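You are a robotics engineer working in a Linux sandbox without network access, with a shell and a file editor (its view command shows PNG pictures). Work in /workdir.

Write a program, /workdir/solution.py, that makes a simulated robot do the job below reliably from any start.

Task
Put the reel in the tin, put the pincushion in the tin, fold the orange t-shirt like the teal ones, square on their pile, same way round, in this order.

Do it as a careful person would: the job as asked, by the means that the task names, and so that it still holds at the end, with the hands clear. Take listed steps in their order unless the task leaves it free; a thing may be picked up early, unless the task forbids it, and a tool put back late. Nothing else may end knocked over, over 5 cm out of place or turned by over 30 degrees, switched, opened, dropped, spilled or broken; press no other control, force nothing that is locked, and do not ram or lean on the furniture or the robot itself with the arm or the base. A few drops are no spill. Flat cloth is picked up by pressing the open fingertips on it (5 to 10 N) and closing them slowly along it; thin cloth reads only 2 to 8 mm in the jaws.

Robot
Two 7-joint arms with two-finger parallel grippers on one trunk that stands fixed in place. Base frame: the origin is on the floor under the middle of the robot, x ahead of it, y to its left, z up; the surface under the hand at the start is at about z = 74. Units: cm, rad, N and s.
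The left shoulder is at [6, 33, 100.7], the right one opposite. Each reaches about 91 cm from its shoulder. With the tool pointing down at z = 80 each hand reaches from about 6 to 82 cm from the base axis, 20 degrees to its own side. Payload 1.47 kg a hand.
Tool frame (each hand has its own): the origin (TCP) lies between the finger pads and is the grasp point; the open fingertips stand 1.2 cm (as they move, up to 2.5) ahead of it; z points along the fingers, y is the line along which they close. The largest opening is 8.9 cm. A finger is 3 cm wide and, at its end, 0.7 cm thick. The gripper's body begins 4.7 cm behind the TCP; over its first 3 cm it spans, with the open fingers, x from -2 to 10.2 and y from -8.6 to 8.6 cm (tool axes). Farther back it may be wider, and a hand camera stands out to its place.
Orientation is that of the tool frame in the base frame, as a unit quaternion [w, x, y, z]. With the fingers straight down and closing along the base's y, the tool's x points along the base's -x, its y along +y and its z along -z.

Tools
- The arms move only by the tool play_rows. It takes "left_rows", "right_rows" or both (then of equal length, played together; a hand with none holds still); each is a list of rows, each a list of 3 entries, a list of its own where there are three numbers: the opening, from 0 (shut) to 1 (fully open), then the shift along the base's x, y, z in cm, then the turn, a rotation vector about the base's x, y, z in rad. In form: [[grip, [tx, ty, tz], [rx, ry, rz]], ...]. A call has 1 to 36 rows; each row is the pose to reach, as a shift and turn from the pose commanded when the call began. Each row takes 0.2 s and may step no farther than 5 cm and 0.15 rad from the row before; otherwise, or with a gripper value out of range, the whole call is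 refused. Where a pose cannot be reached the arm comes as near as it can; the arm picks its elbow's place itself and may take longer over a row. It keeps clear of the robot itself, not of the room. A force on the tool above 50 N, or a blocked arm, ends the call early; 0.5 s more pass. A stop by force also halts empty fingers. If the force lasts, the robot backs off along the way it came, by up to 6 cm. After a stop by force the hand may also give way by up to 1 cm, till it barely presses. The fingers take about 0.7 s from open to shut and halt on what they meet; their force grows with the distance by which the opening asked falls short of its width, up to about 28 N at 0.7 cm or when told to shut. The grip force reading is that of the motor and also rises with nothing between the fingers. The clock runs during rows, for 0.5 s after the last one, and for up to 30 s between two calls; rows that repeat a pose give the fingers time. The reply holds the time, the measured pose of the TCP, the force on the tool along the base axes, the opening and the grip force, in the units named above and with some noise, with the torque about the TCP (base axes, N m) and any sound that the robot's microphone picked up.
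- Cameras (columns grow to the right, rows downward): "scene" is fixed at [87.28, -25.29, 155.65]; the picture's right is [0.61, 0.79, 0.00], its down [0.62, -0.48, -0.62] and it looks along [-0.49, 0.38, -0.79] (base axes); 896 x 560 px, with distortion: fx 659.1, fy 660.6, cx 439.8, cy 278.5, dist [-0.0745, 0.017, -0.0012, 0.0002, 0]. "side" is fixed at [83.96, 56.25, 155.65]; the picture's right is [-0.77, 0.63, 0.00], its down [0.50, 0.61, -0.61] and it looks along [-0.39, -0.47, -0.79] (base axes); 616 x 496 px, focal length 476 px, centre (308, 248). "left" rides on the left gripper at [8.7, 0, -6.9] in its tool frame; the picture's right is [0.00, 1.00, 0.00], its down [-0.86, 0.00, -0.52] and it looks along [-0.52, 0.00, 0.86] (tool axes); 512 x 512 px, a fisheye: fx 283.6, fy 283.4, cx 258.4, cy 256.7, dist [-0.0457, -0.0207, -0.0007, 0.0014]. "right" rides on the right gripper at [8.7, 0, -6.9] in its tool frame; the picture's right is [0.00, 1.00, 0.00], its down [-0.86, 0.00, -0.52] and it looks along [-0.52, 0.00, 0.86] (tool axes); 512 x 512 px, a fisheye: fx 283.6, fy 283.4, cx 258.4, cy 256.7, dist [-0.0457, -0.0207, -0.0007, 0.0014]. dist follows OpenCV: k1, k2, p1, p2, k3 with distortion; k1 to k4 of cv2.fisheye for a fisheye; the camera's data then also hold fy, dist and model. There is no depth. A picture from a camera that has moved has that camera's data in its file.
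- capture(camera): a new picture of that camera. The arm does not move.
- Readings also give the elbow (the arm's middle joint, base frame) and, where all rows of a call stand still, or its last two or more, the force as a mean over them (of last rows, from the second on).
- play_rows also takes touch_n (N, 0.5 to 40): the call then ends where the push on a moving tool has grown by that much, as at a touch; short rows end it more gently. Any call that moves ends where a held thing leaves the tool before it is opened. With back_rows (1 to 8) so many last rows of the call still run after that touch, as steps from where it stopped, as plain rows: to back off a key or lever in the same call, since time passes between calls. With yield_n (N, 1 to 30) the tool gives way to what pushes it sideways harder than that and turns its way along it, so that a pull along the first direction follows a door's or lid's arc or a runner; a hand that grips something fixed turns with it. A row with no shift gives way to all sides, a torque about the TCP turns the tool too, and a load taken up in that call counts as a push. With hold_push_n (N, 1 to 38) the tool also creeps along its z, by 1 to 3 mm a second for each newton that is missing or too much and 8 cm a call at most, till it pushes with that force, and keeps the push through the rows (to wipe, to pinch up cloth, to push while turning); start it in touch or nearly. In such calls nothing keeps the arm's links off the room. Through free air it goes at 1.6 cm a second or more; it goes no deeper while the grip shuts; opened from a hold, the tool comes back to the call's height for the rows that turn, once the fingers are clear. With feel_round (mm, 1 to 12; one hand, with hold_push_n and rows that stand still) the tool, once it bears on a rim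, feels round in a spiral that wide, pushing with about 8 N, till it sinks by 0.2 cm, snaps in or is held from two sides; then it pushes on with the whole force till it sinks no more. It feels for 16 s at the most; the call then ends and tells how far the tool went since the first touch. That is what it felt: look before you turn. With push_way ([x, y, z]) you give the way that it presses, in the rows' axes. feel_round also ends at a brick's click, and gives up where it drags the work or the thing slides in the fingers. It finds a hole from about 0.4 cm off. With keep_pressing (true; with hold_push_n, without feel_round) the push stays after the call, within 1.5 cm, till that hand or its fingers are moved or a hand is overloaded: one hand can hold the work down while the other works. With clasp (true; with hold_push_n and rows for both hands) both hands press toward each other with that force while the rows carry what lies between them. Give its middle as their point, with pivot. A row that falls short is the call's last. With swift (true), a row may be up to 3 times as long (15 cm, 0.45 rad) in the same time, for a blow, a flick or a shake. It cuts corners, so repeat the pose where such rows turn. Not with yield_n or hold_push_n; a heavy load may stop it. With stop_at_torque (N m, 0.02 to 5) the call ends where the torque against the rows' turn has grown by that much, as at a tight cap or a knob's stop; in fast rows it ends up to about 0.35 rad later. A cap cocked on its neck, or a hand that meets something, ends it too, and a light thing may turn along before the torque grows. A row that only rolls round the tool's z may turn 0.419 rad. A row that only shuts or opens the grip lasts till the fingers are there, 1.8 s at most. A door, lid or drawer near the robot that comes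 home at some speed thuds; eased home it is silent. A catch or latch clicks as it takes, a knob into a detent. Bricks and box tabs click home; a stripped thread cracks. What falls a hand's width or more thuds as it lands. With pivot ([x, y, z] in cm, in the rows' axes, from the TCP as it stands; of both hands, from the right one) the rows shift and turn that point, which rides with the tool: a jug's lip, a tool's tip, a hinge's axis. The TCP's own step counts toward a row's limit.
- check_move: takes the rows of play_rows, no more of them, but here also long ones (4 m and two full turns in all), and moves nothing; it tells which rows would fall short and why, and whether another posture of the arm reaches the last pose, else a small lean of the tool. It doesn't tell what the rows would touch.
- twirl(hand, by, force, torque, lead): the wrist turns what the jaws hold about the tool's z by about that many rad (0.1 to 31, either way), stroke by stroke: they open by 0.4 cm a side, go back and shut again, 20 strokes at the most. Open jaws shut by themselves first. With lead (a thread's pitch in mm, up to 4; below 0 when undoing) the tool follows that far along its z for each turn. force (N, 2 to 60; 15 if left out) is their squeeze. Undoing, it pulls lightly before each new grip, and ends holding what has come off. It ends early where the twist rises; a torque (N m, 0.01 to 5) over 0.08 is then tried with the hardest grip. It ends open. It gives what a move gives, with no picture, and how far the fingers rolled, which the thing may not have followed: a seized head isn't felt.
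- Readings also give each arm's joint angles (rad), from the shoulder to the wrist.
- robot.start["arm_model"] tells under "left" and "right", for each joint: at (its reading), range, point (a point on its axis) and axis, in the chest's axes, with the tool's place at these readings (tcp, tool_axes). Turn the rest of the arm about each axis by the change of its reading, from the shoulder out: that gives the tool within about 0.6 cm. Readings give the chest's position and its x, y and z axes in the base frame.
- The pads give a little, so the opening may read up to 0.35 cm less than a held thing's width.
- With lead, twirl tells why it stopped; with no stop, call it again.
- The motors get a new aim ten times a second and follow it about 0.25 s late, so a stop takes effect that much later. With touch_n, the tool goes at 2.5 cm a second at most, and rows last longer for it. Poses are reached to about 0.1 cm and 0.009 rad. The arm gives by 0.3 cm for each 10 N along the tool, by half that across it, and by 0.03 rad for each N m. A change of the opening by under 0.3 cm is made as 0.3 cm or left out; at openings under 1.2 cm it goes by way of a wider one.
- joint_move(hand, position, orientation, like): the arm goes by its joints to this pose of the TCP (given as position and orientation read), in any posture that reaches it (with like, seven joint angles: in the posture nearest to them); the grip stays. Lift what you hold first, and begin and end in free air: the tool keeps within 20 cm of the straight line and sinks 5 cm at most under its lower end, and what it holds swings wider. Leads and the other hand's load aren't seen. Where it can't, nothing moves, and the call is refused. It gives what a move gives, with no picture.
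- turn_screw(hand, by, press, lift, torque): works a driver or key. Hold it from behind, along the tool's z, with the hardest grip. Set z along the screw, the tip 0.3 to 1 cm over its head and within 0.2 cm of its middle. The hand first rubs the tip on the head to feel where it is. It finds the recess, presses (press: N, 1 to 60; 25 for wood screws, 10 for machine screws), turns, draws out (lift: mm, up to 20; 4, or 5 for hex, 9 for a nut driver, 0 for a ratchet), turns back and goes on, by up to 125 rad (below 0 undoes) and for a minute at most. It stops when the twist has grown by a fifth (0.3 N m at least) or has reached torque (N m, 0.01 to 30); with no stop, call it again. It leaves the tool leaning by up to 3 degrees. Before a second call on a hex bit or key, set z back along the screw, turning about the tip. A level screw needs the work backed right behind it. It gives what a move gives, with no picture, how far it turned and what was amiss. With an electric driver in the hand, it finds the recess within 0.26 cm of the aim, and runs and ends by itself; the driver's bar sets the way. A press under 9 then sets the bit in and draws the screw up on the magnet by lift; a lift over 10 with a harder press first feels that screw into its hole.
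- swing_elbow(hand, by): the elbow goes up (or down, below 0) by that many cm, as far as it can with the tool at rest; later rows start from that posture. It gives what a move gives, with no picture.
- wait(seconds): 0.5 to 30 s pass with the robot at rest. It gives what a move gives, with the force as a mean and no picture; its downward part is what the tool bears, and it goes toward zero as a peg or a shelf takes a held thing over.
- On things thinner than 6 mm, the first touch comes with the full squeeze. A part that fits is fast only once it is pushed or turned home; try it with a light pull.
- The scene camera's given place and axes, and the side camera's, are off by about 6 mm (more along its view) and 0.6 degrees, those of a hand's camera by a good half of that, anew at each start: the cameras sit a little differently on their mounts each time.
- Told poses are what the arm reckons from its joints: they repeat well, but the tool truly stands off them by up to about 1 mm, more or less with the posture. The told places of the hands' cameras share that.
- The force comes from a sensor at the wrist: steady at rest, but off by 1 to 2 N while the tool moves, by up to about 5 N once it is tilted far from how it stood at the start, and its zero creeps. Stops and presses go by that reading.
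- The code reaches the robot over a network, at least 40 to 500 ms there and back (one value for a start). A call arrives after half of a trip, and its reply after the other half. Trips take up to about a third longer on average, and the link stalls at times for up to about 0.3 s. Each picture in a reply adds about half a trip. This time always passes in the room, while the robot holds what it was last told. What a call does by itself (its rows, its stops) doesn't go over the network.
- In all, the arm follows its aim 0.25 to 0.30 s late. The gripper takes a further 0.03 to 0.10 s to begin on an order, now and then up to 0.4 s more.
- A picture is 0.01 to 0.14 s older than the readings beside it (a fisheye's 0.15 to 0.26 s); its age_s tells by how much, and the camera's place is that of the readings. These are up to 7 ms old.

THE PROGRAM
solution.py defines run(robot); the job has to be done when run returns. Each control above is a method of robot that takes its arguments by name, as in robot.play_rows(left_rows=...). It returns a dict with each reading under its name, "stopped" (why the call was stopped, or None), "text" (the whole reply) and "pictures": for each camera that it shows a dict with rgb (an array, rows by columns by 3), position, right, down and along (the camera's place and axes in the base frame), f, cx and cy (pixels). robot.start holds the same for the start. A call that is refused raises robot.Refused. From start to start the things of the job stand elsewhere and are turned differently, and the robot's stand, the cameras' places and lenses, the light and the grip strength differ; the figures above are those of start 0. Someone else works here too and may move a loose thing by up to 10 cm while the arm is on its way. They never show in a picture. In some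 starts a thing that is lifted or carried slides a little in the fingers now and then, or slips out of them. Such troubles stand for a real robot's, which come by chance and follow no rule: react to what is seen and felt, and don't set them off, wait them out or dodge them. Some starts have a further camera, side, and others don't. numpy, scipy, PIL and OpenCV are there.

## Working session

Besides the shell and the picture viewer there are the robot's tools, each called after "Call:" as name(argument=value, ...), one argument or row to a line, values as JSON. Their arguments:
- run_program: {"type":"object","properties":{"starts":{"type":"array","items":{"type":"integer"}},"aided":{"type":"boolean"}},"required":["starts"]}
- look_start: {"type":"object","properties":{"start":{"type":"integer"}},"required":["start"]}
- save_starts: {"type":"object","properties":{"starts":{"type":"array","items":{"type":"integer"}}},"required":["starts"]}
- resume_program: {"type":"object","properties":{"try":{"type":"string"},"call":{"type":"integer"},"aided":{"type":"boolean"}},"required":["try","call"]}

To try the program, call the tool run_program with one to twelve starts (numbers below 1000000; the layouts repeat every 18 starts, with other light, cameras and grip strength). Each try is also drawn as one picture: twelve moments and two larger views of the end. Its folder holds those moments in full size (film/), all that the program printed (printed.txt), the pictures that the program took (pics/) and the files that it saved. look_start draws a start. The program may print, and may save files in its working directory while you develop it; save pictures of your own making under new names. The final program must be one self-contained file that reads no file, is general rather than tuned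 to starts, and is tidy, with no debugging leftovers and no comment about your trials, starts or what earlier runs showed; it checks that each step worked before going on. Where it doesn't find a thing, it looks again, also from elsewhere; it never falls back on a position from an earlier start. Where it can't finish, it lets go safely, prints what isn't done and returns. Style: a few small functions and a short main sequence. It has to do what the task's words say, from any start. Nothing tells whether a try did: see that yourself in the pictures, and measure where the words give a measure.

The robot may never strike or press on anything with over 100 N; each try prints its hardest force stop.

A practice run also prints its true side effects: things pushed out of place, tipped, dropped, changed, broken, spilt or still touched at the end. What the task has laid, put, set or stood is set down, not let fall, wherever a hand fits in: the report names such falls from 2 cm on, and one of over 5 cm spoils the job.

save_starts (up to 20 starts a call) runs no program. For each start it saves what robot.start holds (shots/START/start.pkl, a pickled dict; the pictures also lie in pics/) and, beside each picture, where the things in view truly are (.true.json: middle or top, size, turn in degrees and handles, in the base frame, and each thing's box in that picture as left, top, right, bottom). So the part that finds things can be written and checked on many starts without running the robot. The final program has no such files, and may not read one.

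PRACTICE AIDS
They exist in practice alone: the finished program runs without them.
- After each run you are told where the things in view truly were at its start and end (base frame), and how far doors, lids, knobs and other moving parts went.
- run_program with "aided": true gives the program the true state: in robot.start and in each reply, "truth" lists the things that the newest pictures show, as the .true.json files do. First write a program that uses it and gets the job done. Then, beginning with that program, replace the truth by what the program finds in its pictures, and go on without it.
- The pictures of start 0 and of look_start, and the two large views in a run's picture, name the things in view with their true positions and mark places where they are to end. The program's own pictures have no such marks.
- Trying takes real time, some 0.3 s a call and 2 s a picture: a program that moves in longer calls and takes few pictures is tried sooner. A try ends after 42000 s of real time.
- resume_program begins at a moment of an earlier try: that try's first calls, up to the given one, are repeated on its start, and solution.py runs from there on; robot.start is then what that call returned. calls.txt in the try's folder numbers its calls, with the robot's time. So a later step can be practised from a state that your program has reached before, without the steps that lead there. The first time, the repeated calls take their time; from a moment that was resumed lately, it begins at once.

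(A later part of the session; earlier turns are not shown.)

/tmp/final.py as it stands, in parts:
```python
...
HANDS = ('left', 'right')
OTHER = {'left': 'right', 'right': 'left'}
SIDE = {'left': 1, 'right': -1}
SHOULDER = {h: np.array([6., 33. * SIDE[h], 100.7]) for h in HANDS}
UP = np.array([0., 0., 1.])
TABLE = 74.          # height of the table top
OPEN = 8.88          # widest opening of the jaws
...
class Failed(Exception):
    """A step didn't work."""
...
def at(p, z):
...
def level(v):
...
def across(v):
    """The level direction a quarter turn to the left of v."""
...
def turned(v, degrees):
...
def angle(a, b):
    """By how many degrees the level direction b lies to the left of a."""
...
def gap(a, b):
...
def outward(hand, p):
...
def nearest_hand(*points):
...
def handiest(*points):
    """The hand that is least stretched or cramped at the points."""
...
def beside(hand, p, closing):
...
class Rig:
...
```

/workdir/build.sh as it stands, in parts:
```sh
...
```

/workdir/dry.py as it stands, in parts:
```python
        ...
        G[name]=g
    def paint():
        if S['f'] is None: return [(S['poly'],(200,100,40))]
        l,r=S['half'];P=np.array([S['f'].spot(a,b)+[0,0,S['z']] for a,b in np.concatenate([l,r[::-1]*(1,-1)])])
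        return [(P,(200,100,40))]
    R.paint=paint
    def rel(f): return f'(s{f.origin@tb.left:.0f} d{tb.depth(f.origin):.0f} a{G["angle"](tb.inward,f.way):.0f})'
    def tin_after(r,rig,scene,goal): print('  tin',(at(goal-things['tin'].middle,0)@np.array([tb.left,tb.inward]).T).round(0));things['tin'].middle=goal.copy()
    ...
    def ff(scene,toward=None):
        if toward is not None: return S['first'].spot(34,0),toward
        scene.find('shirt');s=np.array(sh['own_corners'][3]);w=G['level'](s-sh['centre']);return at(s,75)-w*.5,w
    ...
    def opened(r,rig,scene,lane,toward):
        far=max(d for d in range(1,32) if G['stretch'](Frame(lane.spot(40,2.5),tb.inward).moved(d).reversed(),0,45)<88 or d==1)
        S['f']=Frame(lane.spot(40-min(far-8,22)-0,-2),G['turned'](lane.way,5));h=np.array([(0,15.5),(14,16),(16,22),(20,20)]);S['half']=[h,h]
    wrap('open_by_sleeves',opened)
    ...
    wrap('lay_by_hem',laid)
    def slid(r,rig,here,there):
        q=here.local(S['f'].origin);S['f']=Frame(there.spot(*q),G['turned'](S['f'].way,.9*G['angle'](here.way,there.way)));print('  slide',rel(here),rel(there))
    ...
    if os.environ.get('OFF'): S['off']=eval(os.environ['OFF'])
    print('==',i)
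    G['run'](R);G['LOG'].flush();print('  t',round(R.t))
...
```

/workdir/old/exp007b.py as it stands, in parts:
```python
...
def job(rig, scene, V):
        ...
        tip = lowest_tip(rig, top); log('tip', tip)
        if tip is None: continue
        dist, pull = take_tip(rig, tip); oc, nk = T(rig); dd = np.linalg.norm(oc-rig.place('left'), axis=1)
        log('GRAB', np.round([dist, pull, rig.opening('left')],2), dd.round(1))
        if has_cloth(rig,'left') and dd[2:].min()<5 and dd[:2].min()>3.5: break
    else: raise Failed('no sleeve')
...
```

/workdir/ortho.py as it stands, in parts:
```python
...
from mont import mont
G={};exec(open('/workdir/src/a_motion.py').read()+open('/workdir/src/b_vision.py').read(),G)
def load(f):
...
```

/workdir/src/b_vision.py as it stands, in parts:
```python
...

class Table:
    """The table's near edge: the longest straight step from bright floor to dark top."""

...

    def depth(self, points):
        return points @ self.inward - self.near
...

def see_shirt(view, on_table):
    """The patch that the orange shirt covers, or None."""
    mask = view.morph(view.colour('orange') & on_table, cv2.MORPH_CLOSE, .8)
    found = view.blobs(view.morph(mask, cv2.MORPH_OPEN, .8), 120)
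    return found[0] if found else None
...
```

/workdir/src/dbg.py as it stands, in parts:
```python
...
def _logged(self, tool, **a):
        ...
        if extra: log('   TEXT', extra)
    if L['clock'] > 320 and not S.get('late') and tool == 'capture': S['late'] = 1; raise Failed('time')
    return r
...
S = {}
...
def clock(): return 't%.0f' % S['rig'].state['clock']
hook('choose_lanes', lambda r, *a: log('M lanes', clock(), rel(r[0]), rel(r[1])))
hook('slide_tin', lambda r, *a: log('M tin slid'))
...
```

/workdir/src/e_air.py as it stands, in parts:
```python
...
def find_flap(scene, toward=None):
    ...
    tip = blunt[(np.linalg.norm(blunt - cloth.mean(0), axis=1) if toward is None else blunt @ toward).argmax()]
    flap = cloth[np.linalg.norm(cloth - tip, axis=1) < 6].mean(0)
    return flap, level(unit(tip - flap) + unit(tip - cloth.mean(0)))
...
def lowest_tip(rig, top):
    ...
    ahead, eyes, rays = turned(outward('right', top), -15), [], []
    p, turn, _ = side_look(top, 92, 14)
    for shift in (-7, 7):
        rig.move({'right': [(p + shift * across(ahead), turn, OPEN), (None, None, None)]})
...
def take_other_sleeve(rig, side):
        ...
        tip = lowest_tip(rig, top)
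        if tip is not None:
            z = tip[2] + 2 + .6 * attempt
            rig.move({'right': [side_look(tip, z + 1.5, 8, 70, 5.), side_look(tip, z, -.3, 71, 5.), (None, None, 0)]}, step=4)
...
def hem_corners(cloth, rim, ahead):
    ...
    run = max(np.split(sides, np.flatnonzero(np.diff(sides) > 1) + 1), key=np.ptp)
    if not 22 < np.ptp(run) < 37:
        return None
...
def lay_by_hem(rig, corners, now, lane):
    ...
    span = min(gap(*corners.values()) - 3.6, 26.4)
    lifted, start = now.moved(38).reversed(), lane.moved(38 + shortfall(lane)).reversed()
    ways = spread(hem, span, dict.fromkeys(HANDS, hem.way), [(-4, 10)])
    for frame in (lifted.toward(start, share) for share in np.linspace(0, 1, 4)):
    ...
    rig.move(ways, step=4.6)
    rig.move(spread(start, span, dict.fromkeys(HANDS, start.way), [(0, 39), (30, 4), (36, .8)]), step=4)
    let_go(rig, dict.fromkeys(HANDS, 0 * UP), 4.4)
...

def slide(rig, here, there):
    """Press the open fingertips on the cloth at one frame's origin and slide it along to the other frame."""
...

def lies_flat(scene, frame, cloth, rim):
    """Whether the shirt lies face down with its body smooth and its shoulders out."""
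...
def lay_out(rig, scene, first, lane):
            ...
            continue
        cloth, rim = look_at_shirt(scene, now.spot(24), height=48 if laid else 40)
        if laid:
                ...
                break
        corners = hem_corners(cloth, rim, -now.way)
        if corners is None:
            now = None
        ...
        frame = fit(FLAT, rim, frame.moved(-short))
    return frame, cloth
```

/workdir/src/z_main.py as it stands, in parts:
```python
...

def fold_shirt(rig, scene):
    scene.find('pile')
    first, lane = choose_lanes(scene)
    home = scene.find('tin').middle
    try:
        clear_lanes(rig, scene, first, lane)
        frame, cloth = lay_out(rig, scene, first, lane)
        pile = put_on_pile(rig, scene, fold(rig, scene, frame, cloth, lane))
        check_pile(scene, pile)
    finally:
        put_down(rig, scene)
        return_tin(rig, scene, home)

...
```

View /workdir/view/m.png

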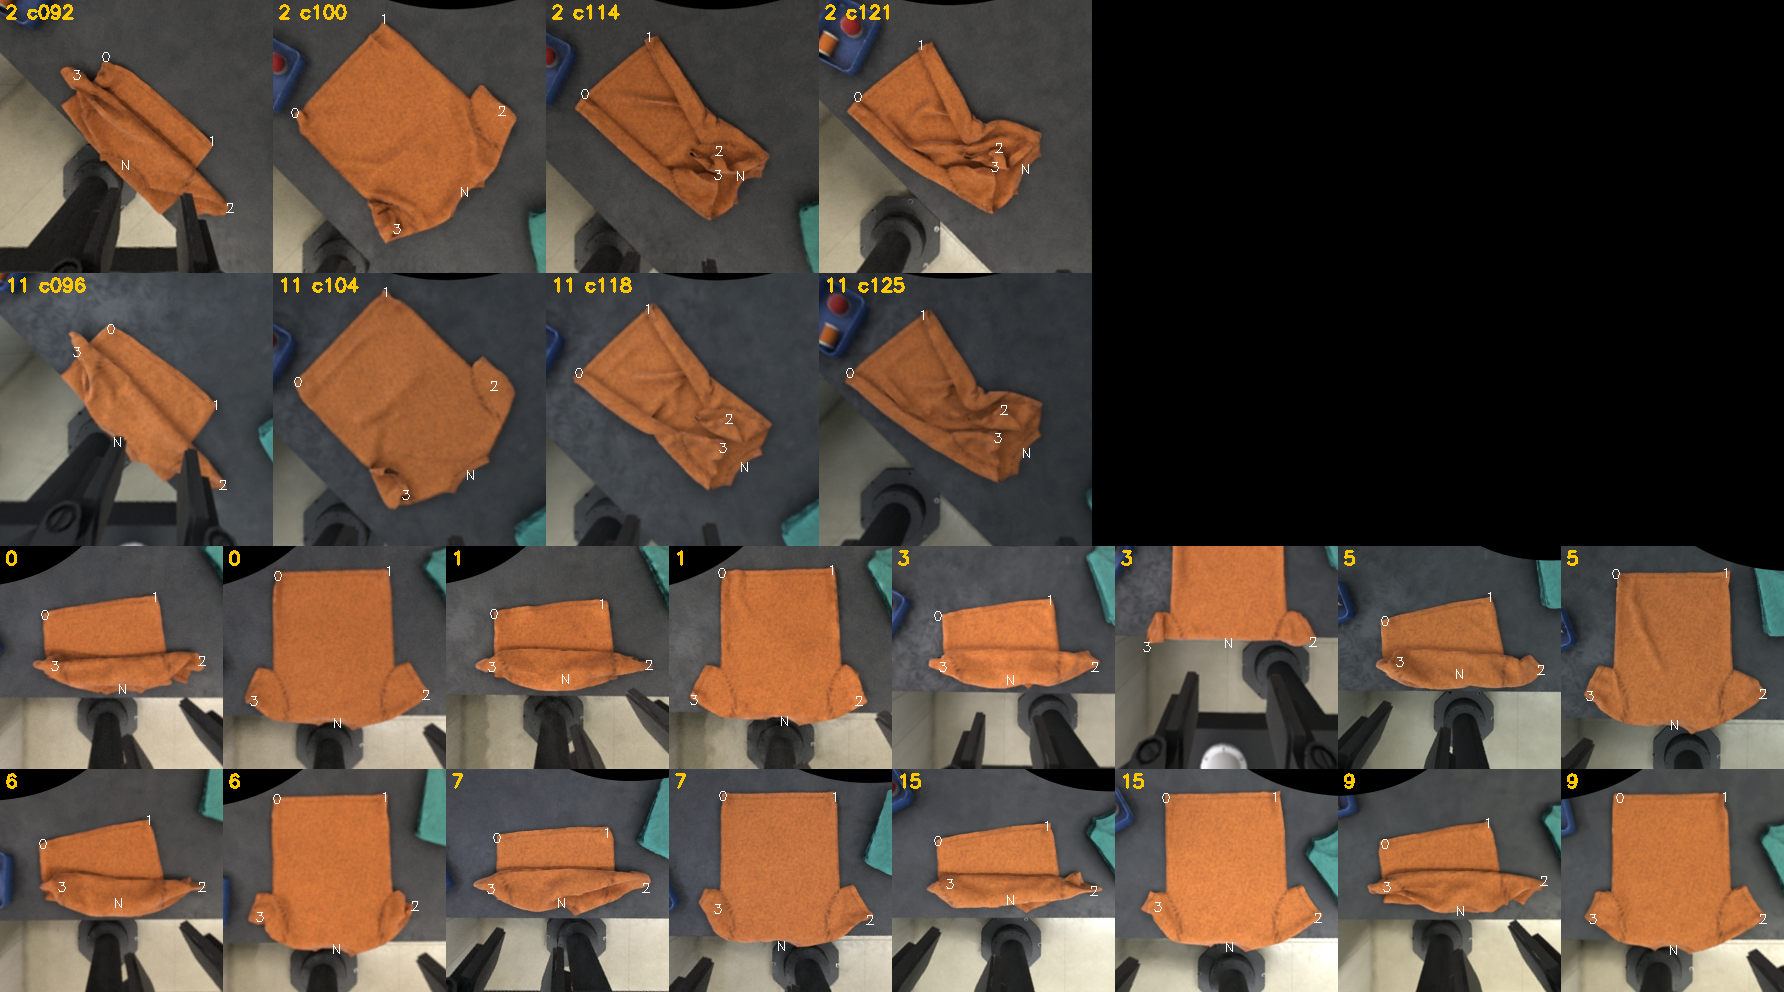

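```bash
cd /workdir; python3 - <<'E'
import re
def sub(f,a,b,n=1):
    s=open(f).read();assert s.count(a)>=1,(f,a);open(f,'w').write(s.replace(a,b) if n==0 else s.replace(a,b,n))
def cut(f,a,b,new):
    s=open(f).read();i=s.index(a);j=s.index(b,i) if b else len(s);open(f,'w').write(s[:i]+new+s[j:])
cut('src/b_vision.py','class Table:','    def depth(self, points):','''def brightness_steps(picture, middle):
    """Places in the table's plane where bright meets dark, each with the way to the dark side."""
    view = Map(picture, at(middle, TABLE), 80, .5)
    slope = np.stack(np.gradient(cv2.GaussianBlur(np.log(view.value + .03), (0, 0), 1.5)), -1)
    steep = np.linalg.norm(slope, axis=-1)
    strong = ndimage.binary_erosion(view.seen, iterations=5) & (steep > .035) & ~view.morph(
        view.saturation > .4, cv2.MORPH_DILATE, 4)
    return np.hstack([view.points[strong][:, :2], -slope[strong] / steep[strong][:, None]])


def longest_step(steps, way, low, high):
    """The weight and the place along way of the longest straight step that gets darker that way."""
    votes, places = np.histogram(steps[steps[:, 2:] @ way[:2] > .97, :2] @ way[:2], np.arange(low, high, .5))
    votes = ndimage.gaussian_filter1d(votes.astype(float), 2)
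    return votes.max(), places[votes.argmax()] + .25


class Table:
    """The table's near edge: the longest straight step from bright floor to dark top."""

    def __init__(self, pictures):
        steps = np.concatenate([brightness_steps(picture, (50, -15)) for picture in pictures])
        ways = [turned([1, 0, 0], degrees) for degrees in np.arange(-65, 65.1, .5)]
        self.inward = max(ways, key=lambda way: longest_step(steps, way, 28, 70)[0])
        self.left = across(self.inward)
        weight, self.near = longest_step(steps, self.inward, 28, 70)
        if not weight:
            raise Failed("the table's edge was not found")

    def free_to_right(self, picture, p):
        """How far the table is seen to go on to the right of p."""
        weight, end = longest_step(brightness_steps(picture, p), self.left, p @ self.left - 50, p @ self.left - 10)
        return p @ self.left - end if weight > 15 else 0

''')
sub('src/b_vision.py','''def see_shirt(view, on_table):
    """The patch that the orange shirt covers, or None."""
    mask = view.morph(view.colour('orange') & on_table, cv2.MORPH_CLOSE, .8)
''','''def see_shirt(view, on_table, colours=('orange',)):
    """The largest patch of cloth in the given colours, or None."""
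    mask = view.morph(np.any([view.colour(name) for name in colours], axis=0) & on_table, cv2.MORPH_CLOSE, .8)
''')
E
cat > src/d_shape.py <<'E'


# ---------------------------------------------------------------- the shirt's shape

# halves of outlines, as (how far from the hem, how far from the middle line)
FLAT = np.array([(0, 15.7), (25.5, 15.7), (24.5, 20), (31.5, 25), (38.5, 14.5), (43, 7), (41, 4), (40.5, 0)])
LANE = np.array([(-1, 18), (21, 18), (23, 19.5), (30, 25.5), (42, 25.5), (49, 12)])    # what a lay sweeps
WIDE_LANE = np.array([(-1, 18), (13, 18), (15, 23.5), (35, 25.5), (50, 25.5)])         # with the hem landing aside
HEM_DEPTH = 45.5    # how far from the table's edge the hem lies for folding
PILE_HEIGHT = 4.2


class Frame:
    """A place on the table with a direction; for the flat shirt, the middle of its hem and the way to its collar."""

    def __init__(self, origin, way):
        self.origin, self.way, self.left = at(origin, TABLE), level(way), across(way)

    def spot(self, along, side=0):
        return self.origin + along * self.way + side * self.left

    def local(self, points):
        return (points - self.origin) @ np.array([self.way, self.left]).T

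    def moved(self, along):
        return Frame(self.spot(along), self.way)

    def reversed(self):
        return Frame(self.origin, -self.way)

    def toward(self, other, share):
        return Frame(self.origin + (other.origin - self.origin) * share, turned(self.way, angle(self.way, other.way) * share))

    def near(self, other, distance, degrees):
        return gap(self.origin, other.origin) < distance and abs(angle(self.way, other.way)) < degrees

    def box(self, length=23., width=19.):
        return Thing(self.origin, self.way, length, width)


def outside(half, points):
    """How far points (along, side) lie outside the outline that has the given half."""
    outline = np.concatenate([half, half[::-1] * (1, -1)]).astype('f4')
    return -np.array([cv2.pointPolygonTest(outline, (float(a), float(b)), True) for a, b in points])


def fit(half, rim, frame):
    """The frame near the given one in which the outline fits the rim's points best."""
    def moved(x):
        way = turned(frame.way, 3 * x[2])
        return Frame(frame.spot(20) + at(x, 0) - 20 * way, way)

    x = np.ones(3) * .1
    for scale in (2., .5):
        x = least_squares(lambda x: outside(half, moved(x - 10).local(rim)), x + 10, loss='cauchy', f_scale=scale,
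                          diff_step=.01, max_nfev=15).x - 10
    return moved(x)


def settle(frame, lacks):
    """The frame near the given one that leaves little of the lacks, which are lengths that count above 0."""
    def moved(x):
        return Frame(frame.origin + at(x, 0), turned(frame.way, 5 * x[2]))

    return moved(least_squares(lambda x: np.r_[.08 * (x - 20), np.maximum(lacks(moved(x - 20)), 0)], np.full(3, 20.),
                               diff_step=.01, max_nfev=25).x - 20)


def rectangle(cloth, way):
    """The rectangle that fits the cloth's hull, with its direction near the given one."""
    frame = Frame(cloth.mean(0), way)
    hull = cv2.convexHull(frame.local(cloth).astype('f4'))[:, 0]
    edges = (np.roll(hull, -1, 0) - hull) @ [1, 1j]
    frame = Frame(frame.origin, turned(way, np.angle(np.abs(edges) @ np.exp(4j * np.angle(edges)), deg=True) / 4))
    m = cv2.moments(cv2.convexHull(frame.local(cloth).astype('f4')))
    return Thing(frame.spot(m['m10'] / m['m00'], m['m01'] / m['m00']), frame.way,
                 np.sqrt(12 * m['mu20'] / m['m00']), np.sqrt(12 * m['mu02'] / m['m00']))


def extent(frame, cloth, direction, offset, band=.8):
    """How far the cloth reaches along a direction from the frame's origin, on the line at offset to its left."""
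    q = Frame(frame.origin, direction).local(cloth)
    return q[np.abs(q[:, 1] - offset) < band, 0].max(initial=-np.inf)


def look_at_cloth(scene, target, height=48, lift=.4, colours=('orange',)):
    """Points of the cloth that lies so far above the table, and of its free rim."""
    view = Map(scene.view(target, height), at(target, TABLE + lift), 44, .2)
    depth = scene.table.depth(view.points)
    mask = see_shirt(view, (depth > -3) & (depth < 66) & (scene.last['tin'].distance(view.points) > 0), colours)
    if mask is None:
        raise Failed('the cloth is not where it was left')
    scene.last['pile' if 'teal' in colours else 'shirt'] = view.box(mask)
    rim = mask & ~ndimage.binary_erosion(mask) & ndimage.binary_erosion(view.seen, iterations=3) & (depth > 1)
    return view.points[mask], view.points[rim][::3]


def see_folded(scene, frame, lift, colours):
    """The frame at the middle of folded cloth that lies about at the given frame, and the cloth's points."""
    for _ in range(3):
        cloth, _ = look_at_cloth(scene, frame.origin, 40, lift, colours)
        box, guess = rectangle(cloth, frame.way), frame
        frame = Frame(box.middle, box.way)
        if gap(frame.origin, guess.origin) < 7:
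            break
    return frame, cloth


# ---------------------------------------------------------------- making room

def radius(p):
    return min(gap(p, SHOULDER[hand]) for hand in HANDS)


def stretch(frame, along, apart):
    """How far the farther hand is from its shoulder when both hold the shirt so far from its hem and so far apart."""
    return max(gap(frame.spot(along, -SIDE[hand] * apart / 2), SHOULDER[hand]) for hand in HANDS)


def room(frame, half, thing):
    return outside(half, frame.local(thing.outline())).min()


def space(a, b):
    """The gap between two rectangles (below 0: they overlap)."""
    return min(a.distance(b.outline()).min(), b.distance(a.outline()).min())


def press(rig, hand, p, force):
    """Lower a hand onto what lies at p or a little below, until it presses with about that force."""
    free = rig.force(hand)[2]
    rig.move({hand: (p + 2 * UP, None, None)})
    rig.move({hand: (p - .6 * UP, None, None)}, step=.5, touch_n=3)
    for _ in range(4):
        missing = force - rig.force(hand)[2] + free
        if abs(missing) < 1.5:
            break
        rig.move({hand: (rig.place(hand) - np.clip(missing / 15, -.3, .4) * UP, None, None)})


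def slide(rig, here, there, top=0.):
    """Press the open fingertips on cloth at one frame's origin and slide it along to the other frame."""
    hand = nearest_hand(here.origin, there.origin)
    far = max(here, there, key=lambda frame: gap(frame.origin, SHOULDER[hand]))
    camera = angle(far.way, outward(hand, far.origin))

    def pose(frame, clearance):
        p, turn, _ = touching(hand, frame.origin, clearance, turned(frame.way, camera))
        return p + 1.2 * turn.apply(UP), turn, OPEN

    rig.reach({hand: pose(here, top + 7)})
    low = pose(here, top)[0]
    press(rig, hand, low, 5)
    top += rig.place(hand)[2] - low[2]
    count = 2 + int(gap(here.origin, there.origin) / 6 + abs(angle(here.way, there.way)) / 25)
    rig.move({hand: [pose(here.toward(there, share), top) for share in np.linspace(0, 1, count)]}, step=2)
    rig.move({hand: (rig.place(hand) + 6 * UP, None, None)})


class Pile:
    """The teal pile, which is slid about as a whole, also with the shirt on it."""

    def __init__(self, rig, scene):
        self.rig, self.scene, self.loaded = rig, scene, False
        found = scene.find('pile')
        self.frame = Frame(found.middle, found.way)
        self.home = self.look()

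    def look(self):
        colours = ('teal', 'orange') if self.loaded else ('teal',)
        self.frame, _ = see_folded(self.scene, self.frame, PILE_HEIGHT + self.loaded, colours)
        return self.frame

    def slide_to(self, goal, distance=2., degrees=8.):
        for _ in range(4):
            if self.look().near(goal, distance, degrees):
                return
            slide(self.rig, self.frame, goal, PILE_HEIGHT + .7 * self.loaded)
            self.frame = goal
        raise Failed('the pile did not slide to its place')


def shortfall(lane):
    """By how much the hands fall short of laying the hem at the lane's end and folding it there."""
    return next((short for short in np.arange(0, 35, .5)
                 if stretch(lane, 2 + short, 26) < 85.5 and radius(lane.spot(2 + short)) < 86), 35)


def choose_lanes(scene):
    """Where the shirt is first laid, hem away from the robot, and where it is then laid flat for folding.

    Both are the same unless one hand hardly reaches onto the table; then the second runs along the table's edge.
    """
    table, tin, pile = scene.table, scene.last['tin'], scene.last['pile']

    def cost(frame, effort):
        return 9 * max(2 - room(frame, LANE, pile), 0) + .25 * max(1 - room(frame, WIDE_LANE, tin), 0) + effort

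    start = pile.middle @ table.left
    first = min((Frame(table.spot(start + s, HEM_DEPTH), -table.inward) for s in range(15, 60)),
                key=lambda f: cost(f, .3 * stretch(f, 7, 26) + 3 * max(stretch(f, 25, 44) - 86, 0)))
    if min(shortfall(first), shortfall(Frame(table.spot(0, HEM_DEPTH), first.way))) < 14:
        return first, first
    way = -table.left * SIDE[OTHER[nearest_hand(first.origin)]]
    return first, min((Frame(table.spot(start + s, d), way) for s in range(45, 75) for d in range(20, 27)),
                      key=lambda f: cost(f, 3 * max(stretch(f, 2, 26) - 83, stretch(f, 43, 26) - 88, 0)
                                         - table.depth(f.origin) + .6 * f.origin @ way))


def slide_tin(rig, scene, goal):
    """Take the tin by its rim and slide it to the goal."""
    tin = scene.last['tin']
    hand, shift = nearest_hand(tin.middle, goal), at(goal - tin.middle, 0)
    walls = [(tin.middle + sign * (size / 2 - .4) * normal, normal, dislike) for sign in (1, -1)
             for normal, size, dislike in ((across(tin.way), tin.width, 0), (tin.way, tin.length, 25))]
    rated = []
    for p, normal, dislike in walls:
        turn = upright(hand, at(max(p, p + shift, key=lambda p: gap(p, SHOULDER[hand])), TABLE + 8), normal)
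        if turn is not None:
            rated.append((dislike + tilt_of(turn), tips_at(p, turn, 1.5), turn))
    if not rated:
        return
    _, p, turn = min(rated, key=lambda r: r[0])
    rig.reach({hand: (p + 7 * UP, turn, 2.6)})
    rig.move({hand: (p + 3 * UP, None, None)})
    rig.move({hand: (p, None, None)}, step=1.5, touch_n=6)
    if rig.place(hand)[2] < p[2] + .8:
        rig.move({hand: [(None, None, 0), (p + shift, None, None), (None, None, 2.6)]}, step=1.5)
    rig.move({hand: (rig.place(hand) + 8 * UP, None, None)}, step=2.5)
    tin.middle = tin.middle + shift


def make_room(rig, scene, pile):
    """Slide the pile and the tin aside where they keep the hands from the shirt; returns the lanes."""
    def clearance(shift):
        moved = Thing(tin.middle + shift, tin.way, tin.length, tin.width)
        return min(room(first, WIDE_LANE, moved), room(lane, LANE, moved))

    table, (first, lane) = scene.table, choose_lanes(scene)
    aside = first.origin @ table.left
    if first is lane and aside > 10:
        aside = min(aside, table.free_to_right(scene.view(pile.frame.origin, 40), pile.frame.origin) - 13)
        if aside > 3:
            pile.slide_to(Frame(pile.frame.origin - aside * table.left, table.inward), 3, 12)
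            first, lane = choose_lanes(scene)
    for _ in range(3):
        tin = scene.find('tin')
        if clearance(0) > 0:
            break
        shifts = [table.left * s + table.inward * d for s in range(22) for d in range(-14, 17, 2)
                  if d >= min(0, 11 - table.depth(tin.middle))]
        slide_tin(rig, scene, tin.middle + min(shifts, key=lambda s: np.linalg.norm(s) + 9 * max(1.2 - clearance(s), 0)
                                               + max(radius(tin.middle + s) - 74, 0)))
    return first, lane


def return_tin(rig, scene, home):
    for _ in range(4):
        if gap(scene.find('tin').middle, home) < 1.5:
            return
        slide_tin(rig, scene, home)
    raise Failed('the tin is not back in its place')
E
cat > src/f_fold.py <<'E'


# ---------------------------------------------------------------- folding

SLEEVE_LIFT, SLEEVE_DRAW = 4., 1.5
CREASE = 8.1        # how far from the middle line the sides are folded
APART = 13.6        # how far apart the hands hold an end of the folded shirt
OVERLAP = 5.7       # how far beyond the hem the hands take the shoulders


def half_widths(frame, cloth, sign, stations):
    return np.array([extent(frame, cloth, sign * frame.left, -sign * along) for along in stations])


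def turn_in(rig, frame, edge, end, lift):
    """Pinch a point of the shirt's side, lift it till the cloth hangs free, and lay it over at end."""
    inward, depth = -np.sign(frame.local(edge)[1]) * frame.left, 3.
    start = edge + depth * inward
    hand, half = handiest(start, end), gap(start, end) / 2
    camera = beside(hand, (start + end) / 2, inward)
    if not pinch(rig, {hand: (edge, inward, camera)}, depth):
        return
    sideways, lengthways = inward * (inward @ (end - start)), frame.way * (frame.way @ (end - start))
    for over, along, clearance in [(.22, 0, .45 * half + 3), (.55, 0, half + 1.5 + lift),
                                   (.8, .4, .55 * half + 3 + .4 * lift), (1, 1, 1.9)]:
        rig.move({hand: touching(hand, start + over * sideways + along * lengthways, clearance, camera)}, step=3.6)
        stage(frame)
    let_go(rig, {hand: 3.5 * inward})


def fold_sleeve(rig, table, frame, cloth, sign):
    """Turn one side of the shirt in by its sleeve."""
    stations = np.arange(25, 37, .5)
    widths = half_widths(frame, cloth, sign, stations)
    best = np.argmax(widths - .3 * np.abs(stations - 30))
    along, width = stations[best], widths[best]
    if sign * frame.left @ table.inward < -.5:
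        width = min(width, table.depth(frame.spot(along)) - 3.2)
    turn_in(rig, frame, frame.spot(along, sign * width),
            frame.spot(along + SLEEVE_DRAW, sign * (2 * CREASE - width + 4.3)), SLEEVE_LIFT)


def fold_corner(rig, frame, cloth, sign):
    """Turn in a corner of the hem that has not followed its sleeve."""
    q = frame.local(cloth) * (1, sign)
    along = q[np.argmax(q[:, 1] - .35 * q[:, 0]), 0] + 2.2
    turn_in(rig, frame, frame.spot(along, sign * half_widths(frame, cloth, sign, [along])[0]), frame.spot(3, sign * 3.5), 2)


def see_strip(scene, frame):
    """The frame and the points of the shirt with its sides folded in."""
    cloth, _ = look_at_cloth(scene, frame.spot(22), 46, .7)
    box = rectangle(cloth, frame.way)
    middle = Frame(box.middle, box.way)
    return middle.moved(-extent(middle, cloth, -box.way, 0, 2)), cloth


def fold_sides(rig, scene, frame, cloth):
    """Fold both sides in; returns the frame and the points of the strip."""
    for attempt in range(5):
        sleeves = [sign for sign in (-1, 1) if half_widths(frame, cloth, sign, range(24, 37)).max() > CREASE + 6]
        corners = [sign for sign in (-1, 1) if half_widths(frame, cloth, sign, range(1, 10)).max() > 11.2]
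        if sleeves:
            for sign in sleeves:
                fold_sleeve(rig, scene.table, frame, cloth, sign)
        elif corners and attempt < 3:
            for sign in corners:
                fold_corner(rig, frame, cloth, sign)
        else:
            return strip, cloth
        strip, cloth = see_strip(scene, frame)
    raise Failed('the sides of the shirt are not folded in')


class Pair:
    """Both hands side by side on an end of the shirt, closing along it; the frames point away from the robot."""

    def __init__(self, rig, frames):
        def rolls(hand):
            return [abs(angle(outward(hand, self.spot(hand, f)), SIDE[hand] * f.left)) for f in frames]

        self.rig, self.sides = rig, {hand: SIDE[hand] if max(rolls(hand)) < 156 else -SIDE[hand] for hand in HANDS}

    @staticmethod
    def spot(hand, frame):
        return frame.spot(0, SIDE[hand] * APART / 2)

    def camera(self, hand, frame):
        """Outside if the wrist rolls so far; with a camera between the hands, the wrists lean apart."""
        apart = .27 * (self.sides['left'] == self.sides['right'])
        return self.sides[hand] * (frame.left - apart * SIDE[hand] * UP)

    def take(self, frame, cloth, scoop):
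        """Pinch the cloth's near end; returns how far along the frame each hand holds it, or None."""
        ends = {hand: -extent(frame, cloth, -frame.way, -SIDE[hand] * APART / 2) for hand in HANDS}
        grips = {hand: (self.spot(hand, frame.moved(end)), frame.way, self.camera(hand, frame)) for hand, end in ends.items()}
        return {hand: end + 3 for hand, end in ends.items()} if pinch(self.rig, grips, 3, scoop) else None

    def carry(self, path, offsets, step):
        """Go through (frame, clearance, scoop, least rows), each hand at its offset along the frame."""
        self.rig.move({hand: [(*touching(hand, self.spot(hand, frame.moved(offsets[hand])), clearance,
                                         self.camera(hand, frame), -scoop * self.sides[hand]), rows)
                              for frame, clearance, scoop, rows in path] for hand in HANDS}, step=step)
        return has_cloth(self.rig, *HANDS)


def pull_in(frame):
    """How far the strip is drawn toward its collar, so that both hands reach beyond its hem."""
    pulls = np.arange(22, 5, -2)
    return float(np.interp(81, [stretch(frame, pull - OVERLAP - 3, APART) for pull in pulls], pulls))


def place_strip(rig, scene, frame, cloth):
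    """Slide the strip to where its shoulders lie on the table and both hands can fold it."""
    def lacks(middle):
        strip = middle.moved(-21)
        pull = pull_in(strip)
        corners = np.array([strip.spot(along, side) for along in (0, 46) for side in (-9, 9)])
        return [2 * (.5 - scene.table.depth(corners).min()),
                1 - min(space(middle.moved(pull / 2 - 2).box(40 + pull, 20), scene.last[name]) for name in ('tin', 'pile')) - 8,
                29 - min(gap(strip.spot(38 + pull, -SIDE[h] * APART / 2), SHOULDER[OTHER[h]]) for h in HANDS),
                stretch(strip, pull - OVERLAP - 3, APART) - 84, stretch(strip, 41, APART) - 80, stretch(strip, 39 + pull, APART) - 84]

    for _ in range(3):
        goal = settle(frame.moved(21), lambda f: [*lacks(f), .3 * abs(frame.local(f.spot(-17))[1])])
        if max(lacks(frame.moved(21))) < 1.5 or goal.near(frame.moved(21), 1, 3):
            break
        along, side = frame.local(goal.spot(21)) - (42, 0)
        lead = 12 if along < -abs(side) else 32
        slide(rig, frame.moved(lead), goal.moved(lead - 21))
        frame, cloth = see_strip(scene, goal.moved(-21))
    return frame, cloth


def fold_across(rig, frame, cloth):
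    """Bring the shoulders over and a little beyond the hem; returns the frame of the folded shirt, or None."""
    pull = pull_in(frame)
    start, back, end = (frame.moved(along).reversed() for along in (40, 37.5 + pull, pull - OVERLAP))
    pair = Pair(rig, [back, end])
    held = pair.take(start, cloth, 6)
    if held is None:
        return None
    middle = np.mean([*held.values()])
    back = back.moved(middle)
    pair.carry([(start.moved(middle), 2, 0, 1), (back, 9, 0, 1), (back.toward(end, .25), 13, 0, 1),
                (back.toward(end, .7), 9, 0, 1), (end, 2.6, 0, 1)], {hand: held[hand] - middle for hand in HANDS}, 3.2)
    let_go(rig, dict.fromkeys(HANDS, 4 * end.way - 1.2 * UP))
    return end.moved(-8)


def fold(rig, scene, frame, cloth):
    """Fold the flat shirt; returns the frame at the middle of the bundle, pointing to its collar."""
    frame, cloth = fold_sides(rig, scene, frame, cloth)
    for _ in range(3):
        frame, cloth = place_strip(rig, scene, frame, cloth)
        bundle = fold_across(rig, frame, cloth)
        if bundle:
            return bundle
        frame, cloth = see_strip(scene, frame)
    raise Failed('the shoulders of the shirt could not be gripped')
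E
cat > src/g_pile.py <<'E'


# ---------------------------------------------------------------- onto the pile

LAY_START, LAY_SCOOP, GRIP_SCOOP = 0., 20, 12


def see_bundle(scene, frame, under=0.):
    return see_folded(scene, frame, under + 1.2, ('orange',))


def unreachable(scene, frame):
    """What a place of a folded shirt lacks for both hands to take it up or lay it there."""
    back = frame.reversed()
    return [-1 - scene.table.depth(frame.box().outline()).min(), 1 - space(frame.box(), scene.last['tin']),
            stretch(back, 8, APART) - 79, .25 * (stretch(back, 8, APART) - 70)]


def bring_together(rig, scene, bundle, pile):
    """Slide the pile, and if need be the folded shirt, to where both hands reach them; returns the shirt's place."""
    def pile_lacks(frame):
        return [*unreachable(scene, frame), stretch(frame.reversed(), -11, APART) - 83, .3 * (3 - space(frame.box(), bundle.box()))]

    def bundle_lacks(frame):
        return [*unreachable(scene, frame), 2.5 - space(frame.box(), goal.box())]

    bundle, cloth = see_bundle(scene, bundle)
    goal = settle(Frame(pile.frame.origin, bundle.way), pile_lacks)
    for _ in range(3):
        aside = settle(bundle, bundle_lacks)
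        if aside.near(bundle, 2, 90):
            break
        slide(rig, bundle, aside, .5)
        bundle, cloth = see_bundle(scene, aside)
    pile.slide_to(goal, 2.5, 12)
    return see_bundle(scene, bundle)


def lay_on_pile(rig, bundle, cloth, pile):
    """Lift the folded shirt by its fold, bring its collar to the pile's, and lay it down from there."""
    pair = Pair(rig, [bundle.moved(-8), pile.moved(-8), pile.moved(11)])
    held = pair.take(bundle, cloth, GRIP_SCOOP)
    if held is None:
        return False
    grip = np.mean([*held.values()])
    hang, tips = extent(bundle, cloth, bundle.way, 0, 9) - grip, extent(bundle, cloth, bundle.way, 0, 9)
    offsets, high = {hand: held[hand] - grip for hand in HANDS}, PILE_HEIGHT + hang + 4
    lifted, above = bundle.moved(grip + 5), pile.moved(tips - LAY_START)
    pair.carry([(bundle.moved(grip + 1), 6, GRIP_SCOOP, 1), (lifted, high, GRIP_SCOOP, 1)], offsets, 3.2)
    stage(pile)
    pair.carry([(lifted.toward(above, .5), high, LAY_SCOOP, 1), (above, high, LAY_SCOOP, 1), (above, high, LAY_SCOOP, 3)], offsets, 3.2)
    stage(pile)
    for along, clearance in [(tips - LAY_START - 1.5, hang - 1), (grip + .5 * hang, .5 * hang + 1.5), (grip + 2, 4), (grip, 1.2)]:
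        pair.carry([(pile.moved(along), PILE_HEIGHT + clearance, LAY_SCOOP if clearance > 5 else GRIP_SCOOP, 1)], offsets, 2.5)
        stage(pile)
    let_go(rig, dict.fromkeys(HANDS, 1.5 * UP - pile.way))
    return True


def put_on_pile(rig, scene, bundle, pile):
    for _ in range(3):
        bundle, cloth = bring_together(rig, scene, bundle, pile)
        box = rectangle(cloth, bundle.way)
        if box.length > 30 or box.width > 27:
            raise Failed('the shirt did not stay folded')
        if lay_on_pile(rig, bundle, cloth, pile.frame):
            pile.loaded = True
            return see_bundle(scene, pile.frame, PILE_HEIGHT)
    raise Failed('the folded shirt could not be put on the pile')
E
python3 - <<'E'
def sub(f,a,b,n=1):
    s=open(f).read();assert s.count(a)>=1,(f,a);open(f,'w').write(s.replace(a,b) if n==0 else s.replace(a,b,n))
def cut(f,a,b,new):
    s=open(f).read();i=s.index(a);j=s.index(b,i) if b else len(s);open(f,'w').write(s[:i]+new+s[j:])
f='/workdir/src/e_air.py'
cut(f,'def slide(rig, here, there):','def lies_flat','')
sub(f,"cloth[np.linalg.norm(cloth - tip, axis=1) < 6].mean(0)","cloth[np.linalg.norm(cloth - tip, axis=1) < (6 if toward is None else 4.2)].mean(0)")
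sub(f,"    p, turn, _ = side_look(top, 92, 14)\n","    p, turn, _ = side_look(top, 92, 14, 63)\n")
sub(f,"""        if tip is not None:
            z = tip[2]""","""        if tip is None:
            rig.move({'left': (HANG - 5 * UP, None, None)})
        else:
            z = tip[2]""")
sub(f,"if not 22 < np.ptp(run) < 37:","if not 27 < np.ptp(run) < 35:")
sub(f,"lifted, start = now.moved(38).reversed(), lane.moved(38 + shortfall(lane)).reversed()","lifted, start = now.moved(43).reversed(), lane.moved(max(43, 38 + shortfall(lane))).reversed()")
sub(f,"[(0, 39), (30, 4), (36, .8)]), step=4)","[(0, 39), (30, 4), (length, .8)]), step=4)")
sub(f,"    ways = spread(hem, span,","    length = gap(start.origin, lane.spot(2 + shortfall(lane)))\n    ways = spread(hem, span,")
sub(f,"cloth, rim = look_at_shirt(scene, now.spot(24), height=48 if laid else 40)","cloth, rim = look_at_cloth(scene, now.spot(24 if laid else 29), 48 if laid else 40)")
cut(f,"                break\n        corners = hem_corners",None,'''                return frame, cloth
        corners = hem_corners(cloth, rim, -now.way)
        if corners is None:
            now = None
        elif lay_by_hem(rig, corners, now, lane):
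            now, laid = lane, True
    raise Failed('the shirt could not be laid out flat')
''')
cut('/workdir/src/z_main.py','def fold_shirt','def run','''def fold_shirt(rig, scene):
    pile, tin_home = Pile(rig, scene), scene.find('tin').middle
    try:
        frame, cloth = lay_out(rig, scene, *make_room(rig, scene, pile))
        put_on_pile(rig, scene, fold(rig, scene, frame, cloth), pile)
    finally:
        put_down(rig, scene)
        pile.slide_to(pile.home)
        return_tin(rig, scene, tin_home)


''')
f='/workdir/src/dbg.py'
cut(f,"hook('choose_lanes'",None,'''def stage(frame):
    snap(); log('M  stage', tr(frame), r1([p[2] - 74 for p in shirt_truth(S['rig'])['own_corners'][:2]]) if shirt_truth(S['rig']) else '')
hook('choose_lanes', lambda r, *a: log('M lanes', clock(), rel(r[0]), rel(r[1]), shortfall(r[1])))
hook('slide_tin', lambda r, *a: log('M tin slid'))
hook('take_flap', lambda r, rig, p, w: log('M flap', r, r1(p), 'o', rig.opening(r[0]), 'S3', r1(shirt_truth(rig)['own_corners'][3]) if shirt_truth(rig) else ''))
hook('lowest_tip', lambda r, rig, top: log('M tip', None if r is None else r1(r), 'S2,h1', r1(shirt_truth(rig)['own_corners'][2:0:-1]) if shirt_truth(rig) else ''))
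hook('take_other_sleeve', lambda r, rig, *a: (log('M other', r, rig.opening('left'), rig.opening('right')), snap()))
hook('hem_corners', lambda r, *a: log('M hem', clock(), r and r1(gap(*r.values()))))
hook('pinch', lambda r, rig, grips, *a: log('M grip', r, [rig.opening(h) for h in grips]))
hook('lies_flat', lambda r, scene, frame, *a: log('M flat', clock(), r, rel(frame), tr(frame)))
hook('slide', lambda r, rig, a, b, *c: log('M slide', rel(a), rel(b), c))
hook('press', lambda r, rig, hand, p, f: log('M press', r1(rig.place(hand)[2] - p[2]), r1(rig.force(hand))))
hook('turn_in', lambda r, rig, frame, edge, end, lift: (log('M side', r1(frame.local(edge)), r1(frame.local(end))), stage(frame)))
hook('see_strip', lambda r, *a: log('M strip', clock(), rel(r[0]), profile(*r, (2, 10, 20, 30, 37)), 'L', r1([extent(*r, r[0].way, s) for s in (6.8, 0, -6.8)])))
hook('fold_across', lambda r, rig, frame, cloth: log('M across', r1(pull_in(frame)), r and rel(r)))
def _folded(r, scene, frame, lift, colours):
    b = rectangle(r[1], r[0].way)
    log('M see', clock(), '+'.join(colours), lift, rel(r[0]), r1([b.length, b.width]), 'ends', r1([extent(*r, s * r[0].way, 0, 9) for s in (-1, 1)]), profile(*r, (-8, 0, 7)),
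        teal(r[0]) if lift > 3 else '', tr(r[0]) if 'orange' in colours else '')
hook('see_folded', _folded)
VAR = {'A': (1.5, 1.5, 8.1, 0), 'B': (4, 1.5, 8.1, 2), 'C': (7, 1.5, 8.1, 0), 'D': (4, 0, 8.1, -2), 'E': (7, 0, 8.1, 2), 'F': (4, 3, 8.6, 0)}
PLAN = {0: 'A', 1: 'B', 5: 'C', 6: 'D', 7: 'E', 9: 'F', 15: 'A', 16: 'C', 14: 'F', 8: 'D', 2: 'B', 4: 'C'}
_run = run
def run(robot):
    global SLEEVE_LIFT, SLEEVE_DRAW, CREASE, LAY_START, put_in_tin
    S['var'] = PLAN.get(which(robot), 'B'); SLEEVE_LIFT, SLEEVE_DRAW, CREASE, LAY_START = VAR[S['var']]; log('M var', S['var'])
    _run(robot)
''')
sub(f,"L['clock'] > 320","L['clock'] > 400")
f='/workdir/dry.py'
cut(f,"    def paint():","    R.paint=paint",'''    def paint():
        pl=things['pile'];T=[(np.array([pl.middle*[1,1,0]+[0,0,78]+pl.way*a*11.4+G['across'](pl.way)*b*9.4 for a,b in((1,1),(1,-1),(-1,-1),(-1,1))]),(60,170,160))]
        if S['f'] is None: return T+[(S['poly'],(200,100,40))]
        l,r=S['half'];P=np.array([S['f'].spot(a,b)+[0,0,S['z']] for a,b in np.concatenate([l,r[::-1]*(1,-1)])])
        return T+[(P,(200,100,40))]
''')
sub(f,"lane.spot(40,2.5)","lane.spot(45.5,2.5)");sub(f,"lane.spot(40-min","lane.spot(45.5-min");sub(f,"S['first'].spot(34,0)","S['first'].spot(39,0)")
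cut(f,"    def slid(","    print('==',i)",'''    G['Table'].free_to_right if 0 else 0;tb.free_to_right=lambda *a:{3:33,8:33,7:33,14:33}.get(i,24)
    def slid(r,rig,here,there,top=0):
        if top>3: things['pile']=G['Thing'](there.spot(*here.local(things['pile'].middle)),G['turned'](things['pile'].way,.95*G['angle'](here.way,there.way)),22.9,18.9)
        if top<3 or top>4.5: q=here.local(S['f'].origin);S['f']=Frame(there.spot(*q),G['turned'](S['f'].way,.95*G['angle'](here.way,there.way)))
        print('  slide',top,rel(here),rel(there))
    wrap('slide',slid)
    def side(r,rig,table,frame,cloth,sign): S['half'][sign<0]=N if sign<0 else np.array([(0,8),(5,14.5),(20,9),(43,9.2),(41,0)])
    wrap('fold_sleeve',side)
    def corner(r,rig,frame,cloth,sign): S['half'][sign<0]=N
    wrap('fold_corner',corner)
    def acr(r,rig,frame,cloth): print('  across',rel(frame),'pull',round(G['pull_in'](frame)),rel(r));S['f']=r;S['half']=[B,B];S['z']=1.2
    wrap('fold_across',acr)
    def drawn(r,rig,frame,cloth,pile): S['f']=Frame(pile.spot(*S.get('off',(0,0))),pile.way);S['z']=5.4;print('  lay',rel(frame),rel(pile),'space',round(G['space'](frame.box(),pile.box()),1),'radii',[round(G['stretch'](f.reversed(),a,13.6)) for f,a in((frame,8),(pile,-11),(pile,8))])
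    wrap('lay_on_pile',drawn)
''')
sub(f,"    G['Table'].free_to_right if 0 else 0;tb","    tb")
E
./build.sh dbg; (python3 dry.py 0 2 3 4 5 6 8 9 11 > /tmp/a.txt 2>&1 &) ; D=b python3 dry.py 1 7 10 12 13 14 15 16 17 > /tmp/b.txt 2>&1; sleep 20; cat /tmp/a.txt | cut -c1-170
```

```text
== 0
  lanes (s-1 d46 a180) (s-1 d46 a180) short 0.0 pile (s-37 d36 a34)
  slide 0 (s-2 d33 a-178) (s-2 d35 a-180)
  across (s-2 d46 a-180) pull 15 (s-2 d30 a0)
  slide 4.2 (s-37 d36 a34) (s-26 d21 a11)
  lay (s-2 d30 a1) (s-26 d21 a12) space 2.5 radii [64, 83, 72]
  slide 4.9 (s-25 d21 a12) (s-37 d36 a34)
  t 191
    #123 play_ 5 ['carry:1310', 'lay_on_pile:1423']  ['!! left q3 0.0 q4 1.00 q5 0.2 q6 1.0 q7 2.7']
    #125 play_ 2 ['carry:1310', 'lay_on_pile:1423']  ['!! left q3 0.1 q4 1.04 q5 0.2 q6 1.0 q7 2.8']
    #127 play_ 5 ['let_go:999', 'lay_on_pile:1425']  ['!! left q3 0.1 q4 1.07 q5 0.1 q6 1.0 q7 2.8']
== 2
  lanes (s8 d46 a180) (s39 d26 a-90) short 0.0 pile (s-27 d36 a-33)
  tin [ 11. -10.]
  slide 0 (s7 d28 a-88) (s12 d21 a-104)
  across (s43 d28 a-103) pull 22 (s20 d23 a77)
  slide 0.5 (s20 d23 a77) (s23 d15 a63)
  slide 4.2 (s-27 d36 a-33) (s-7 d13 a50)
  lay (s23 d15 a63) (s-7 d14 a45) space 1.8 radii [71, 84, 77]
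  slide 4.9 (s-4 d17 a39) (s-27 d36 a-33)
  slide 4.9 (s-24 d32 a-24) (s-27 d36 a-33)
  tin [-11.  10.]
  t 256
    #134 play_ 18 ['pinch:979', 'take:1306']  ['!! arms 1 L5 R3 row15']
    #135 play_ 3 ['pinch:981', 'take:1306']  ['!! arms 1 L5 R3 row0']
    #136 play_ 4 ['pinch:986', 'take:1306']  ['!! arms 1 L5 R3 row2']
    #137 play_ 9 ['carry:1310', 'lay_on_pile:1418']  ['!! arms 1 L5 R3 row5']
    #145 play_ 5 ['carry:1310', 'lay_on_pile:1423']  ['!! arms 1 L5 R3 row4']
    #147 play_ 2 ['carry:1310', 'lay_on_pile:1423']  ['!! arms 1 L5 R3 row0']
== 3
  lanes (s31 d46 a180) (s31 d46 a180) short 12.0 pile (s-2 d32 a19)
  slide 4.2 (s-2 d32 a19) (s-22 d32 a-0)
  lanes (s12 d46 a180) (s12 d46 a180) short 1.0 pile (s-22 d31 a1)
  slide 0 (s12 d32 a-178) (s12 d35 a180)
  across (s12 d47 a180) pull 20 (s12 d24 a-0)
  slide 4.2 (s-22 d32 a1) (s-18 d27 a12)
  lay (s12 d24 a-0) (s-18 d27 a12) space 9.3 radii [65, 83, 70]
  slide 4.9 (s-18 d27 a12) (s-2 d32 a19)
  t 208
    #108 play_ 23 ['carry:1310', 'fold_across:1354']  ['!! arms -8 L3 R3 row6']
== 4
  lanes (s8 d45 a180) (s39 d23 a-90) short 0.0 pile (s-26 d37 a-26)
  tin [12. -2.]
  slide 0 (s7 d25 a-88) (s15 d16 a-103)
  across (s46 d24 a-103) pull 22 (s22 d18 a77)
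  slide 0.5 (s22 d18 a77) (s10 d13 a59)
  slide 4.2 (s-26 d37 a-27) (s10 d13 a59)
Not done: fold the shirt onto the pile (the cloth is not where it was left).
  t 193
== 5
  lanes (s10 d46 a180) (s10 d46 a180) short 4.5 pile (s-22 d33 a11)
  slide 4.2 (s-22 d33 a11) (s-32 d33 a0)
  lanes (s1 d46 a180) (s1 d46 a180) short 4.5 pile (s-32 d33 a1)
  tin [2. 0.]
  slide 0 (s0 d29 a-178) (s1 d35 a178)
  across (s1 d47 a179) pull 20 (s1 d25 a-1)
  slide 4.2 (s-32 d33 a1) (s-23 d19 a12)
  lay (s1 d25 a-1) (s-23 d19 a11) space 2.9 radii [64, 83, 71]
  slide 4.9 (s-23 d19 a11) (s-22 d33 a11)
  tin [-2.  0.]
  t 229
    #149 play_ 5 ['let_go:999', 'lay_on_pile:1425']  ['!! left q3 0.1 q4 1.13 q5 0.2 q6 1.0 q7 2.7']
== 6
  lanes (s-4 d46 a180) (s-4 d46 a180) short 0.0 pile (s-36 d35 a-11)
  tin [13. -0.]
  slide 0 (s-5 d33 a-178) (s-5 d35 a-180)
  across (s-5 d47 a-180) pull 16 (s-5 d28 a0)
  slide 4.2 (s-36 d35 a-11) (s-27 d19 a7)
  lay (s-5 d28 a0) (s-27 d19 a6) space 2.6 radii [64, 83, 71]
  slide 4.9 (s-27 d19 a6) (s-36 d35 a-11)
  tin [-13.   0.]
  t 210
    #132 play_ 2 ['carry:1310', 'lay_on_pile:1423']  ['!! left q3 0.0 q4 1.12 q5 0.2 q6 1.0 q7 2.7']
    #134 play_ 5 ['let_go:999', 'lay_on_pile:1425']  ['!! left q3 0.0 q4 1.14 q5 0.2 q6 1.0 q7 2.7']
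== 8
  lanes (s31 d46 a180) (s31 d46 a180) short 16.5 pile (s-4 d30 a33)
  slide 4.2 (s-4 d30 a33) (s-24 d30 a-0)
  lanes (s12 d46 a180) (s12 d46 a180) short 6.0 pile (s-24 d30 a2)
  slide 0 (s11 d27 a-178) (s12 d35 a179)
  across (s12 d46 a179) pull 22 (s12 d22 a-1)
  slide 4.2 (s-24 d30 a2) (s-18 d22 a13)
  lay (s12 d22 a-1) (s-18 d22 a13) space 9.3 radii [68, 83, 71]
  slide 4.9 (s-18 d22 a12) (s-4 d30 a33)
  t 206
    #108 play_ 24 ['carry:1310', 'fold_across:1354']  ['!! arms -4 L3 R3 row7']
== 9
  lanes (s-7 d46 a180) (s-7 d46 a180) short 0.0 pile (s-42 d22 a24)
  slide 0 (s-8 d33 a-178) (s-8 d35 a-180)
  across (s-8 d47 a-180) pull 18 (s-8 d26 a0)
  slide 4.2 (s-42 d22 a24) (s-31 d13 a2)
  lay (s-8 d26 a0) (s-31 d13 a4) space 3.7 radii [64, 83, 71]
  slide 4.9 (s-31 d13 a3) (s-42 d22 a24)
  t 213
    #99 play_ 23 ['carry:1310', 'fold_across:1354']  ['!! arms -0 L3 R3 row6']
    #129 play_ 5 ['carry:1310', 'lay_on_pile:1423']  ['!! left q3 0.0 q4 1.04 q5 0.3 q6 1.0 q7 2.7']
    #131 play_ 2 ['carry:1310', 'lay_on_pile:1423']  ['!! left q3 0.0 q4 1.10 q5 0.2 q6 1.0 q7 2.7']
    #133 play_ 5 ['let_go:999', 'lay_on_pile:1425']  ['!! left q3 0.1 q4 1.13 q5 0.2 q6 1.0 q7 2.7']
== 11
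  lanes (s6 d46 a180) (s40 d26 a-90) short 0.0 pile (s-29 d31 a-11)
  tin [ 17. -10.]
  slide 0 (s8 d28 a-88) (s12 d21 a-103)
  across (s43 d28 a-102) pull 22 (s19 d23 a78)
  slide 0.5 (s19 d23 a78) (s22 d16 a64)
  slide 4.2 (s-29 d31 a-11) (s-8 d13 a48)
  lay (s22 d16 a64) (s-8 d14 a44) space 2.0 radii [71, 84, 77]
  slide 4.9 (s-5 d18 a38) (s-29 d31 a-11)
  slide 4.9 (s-28 d26 a-2) (s-29 d31 a-11)
  tin [-17.  10.]
  t 254
    #134 play_ 18 ['pinch:979', 'take:1306']  ['!! arms 1 L5 R3 row15']
    #135 play_ 3 ['pinch:981', 'take:1306']  ['!! arms 1 L5 R3 row0']
    #136 play_ 4 ['pinch:986', 'take:1306']  ['!! arms 1 L5 R3 row2']
    #137 play_ 9 ['carry:1310', 'lay_on_pile:1418']  ['!! arms 1 L5 R3 row5']
    #145 play_ 5 ['carry:1310', 'lay_on_pile:1423']  ['!! arms 1 L5 R3 row4']
```

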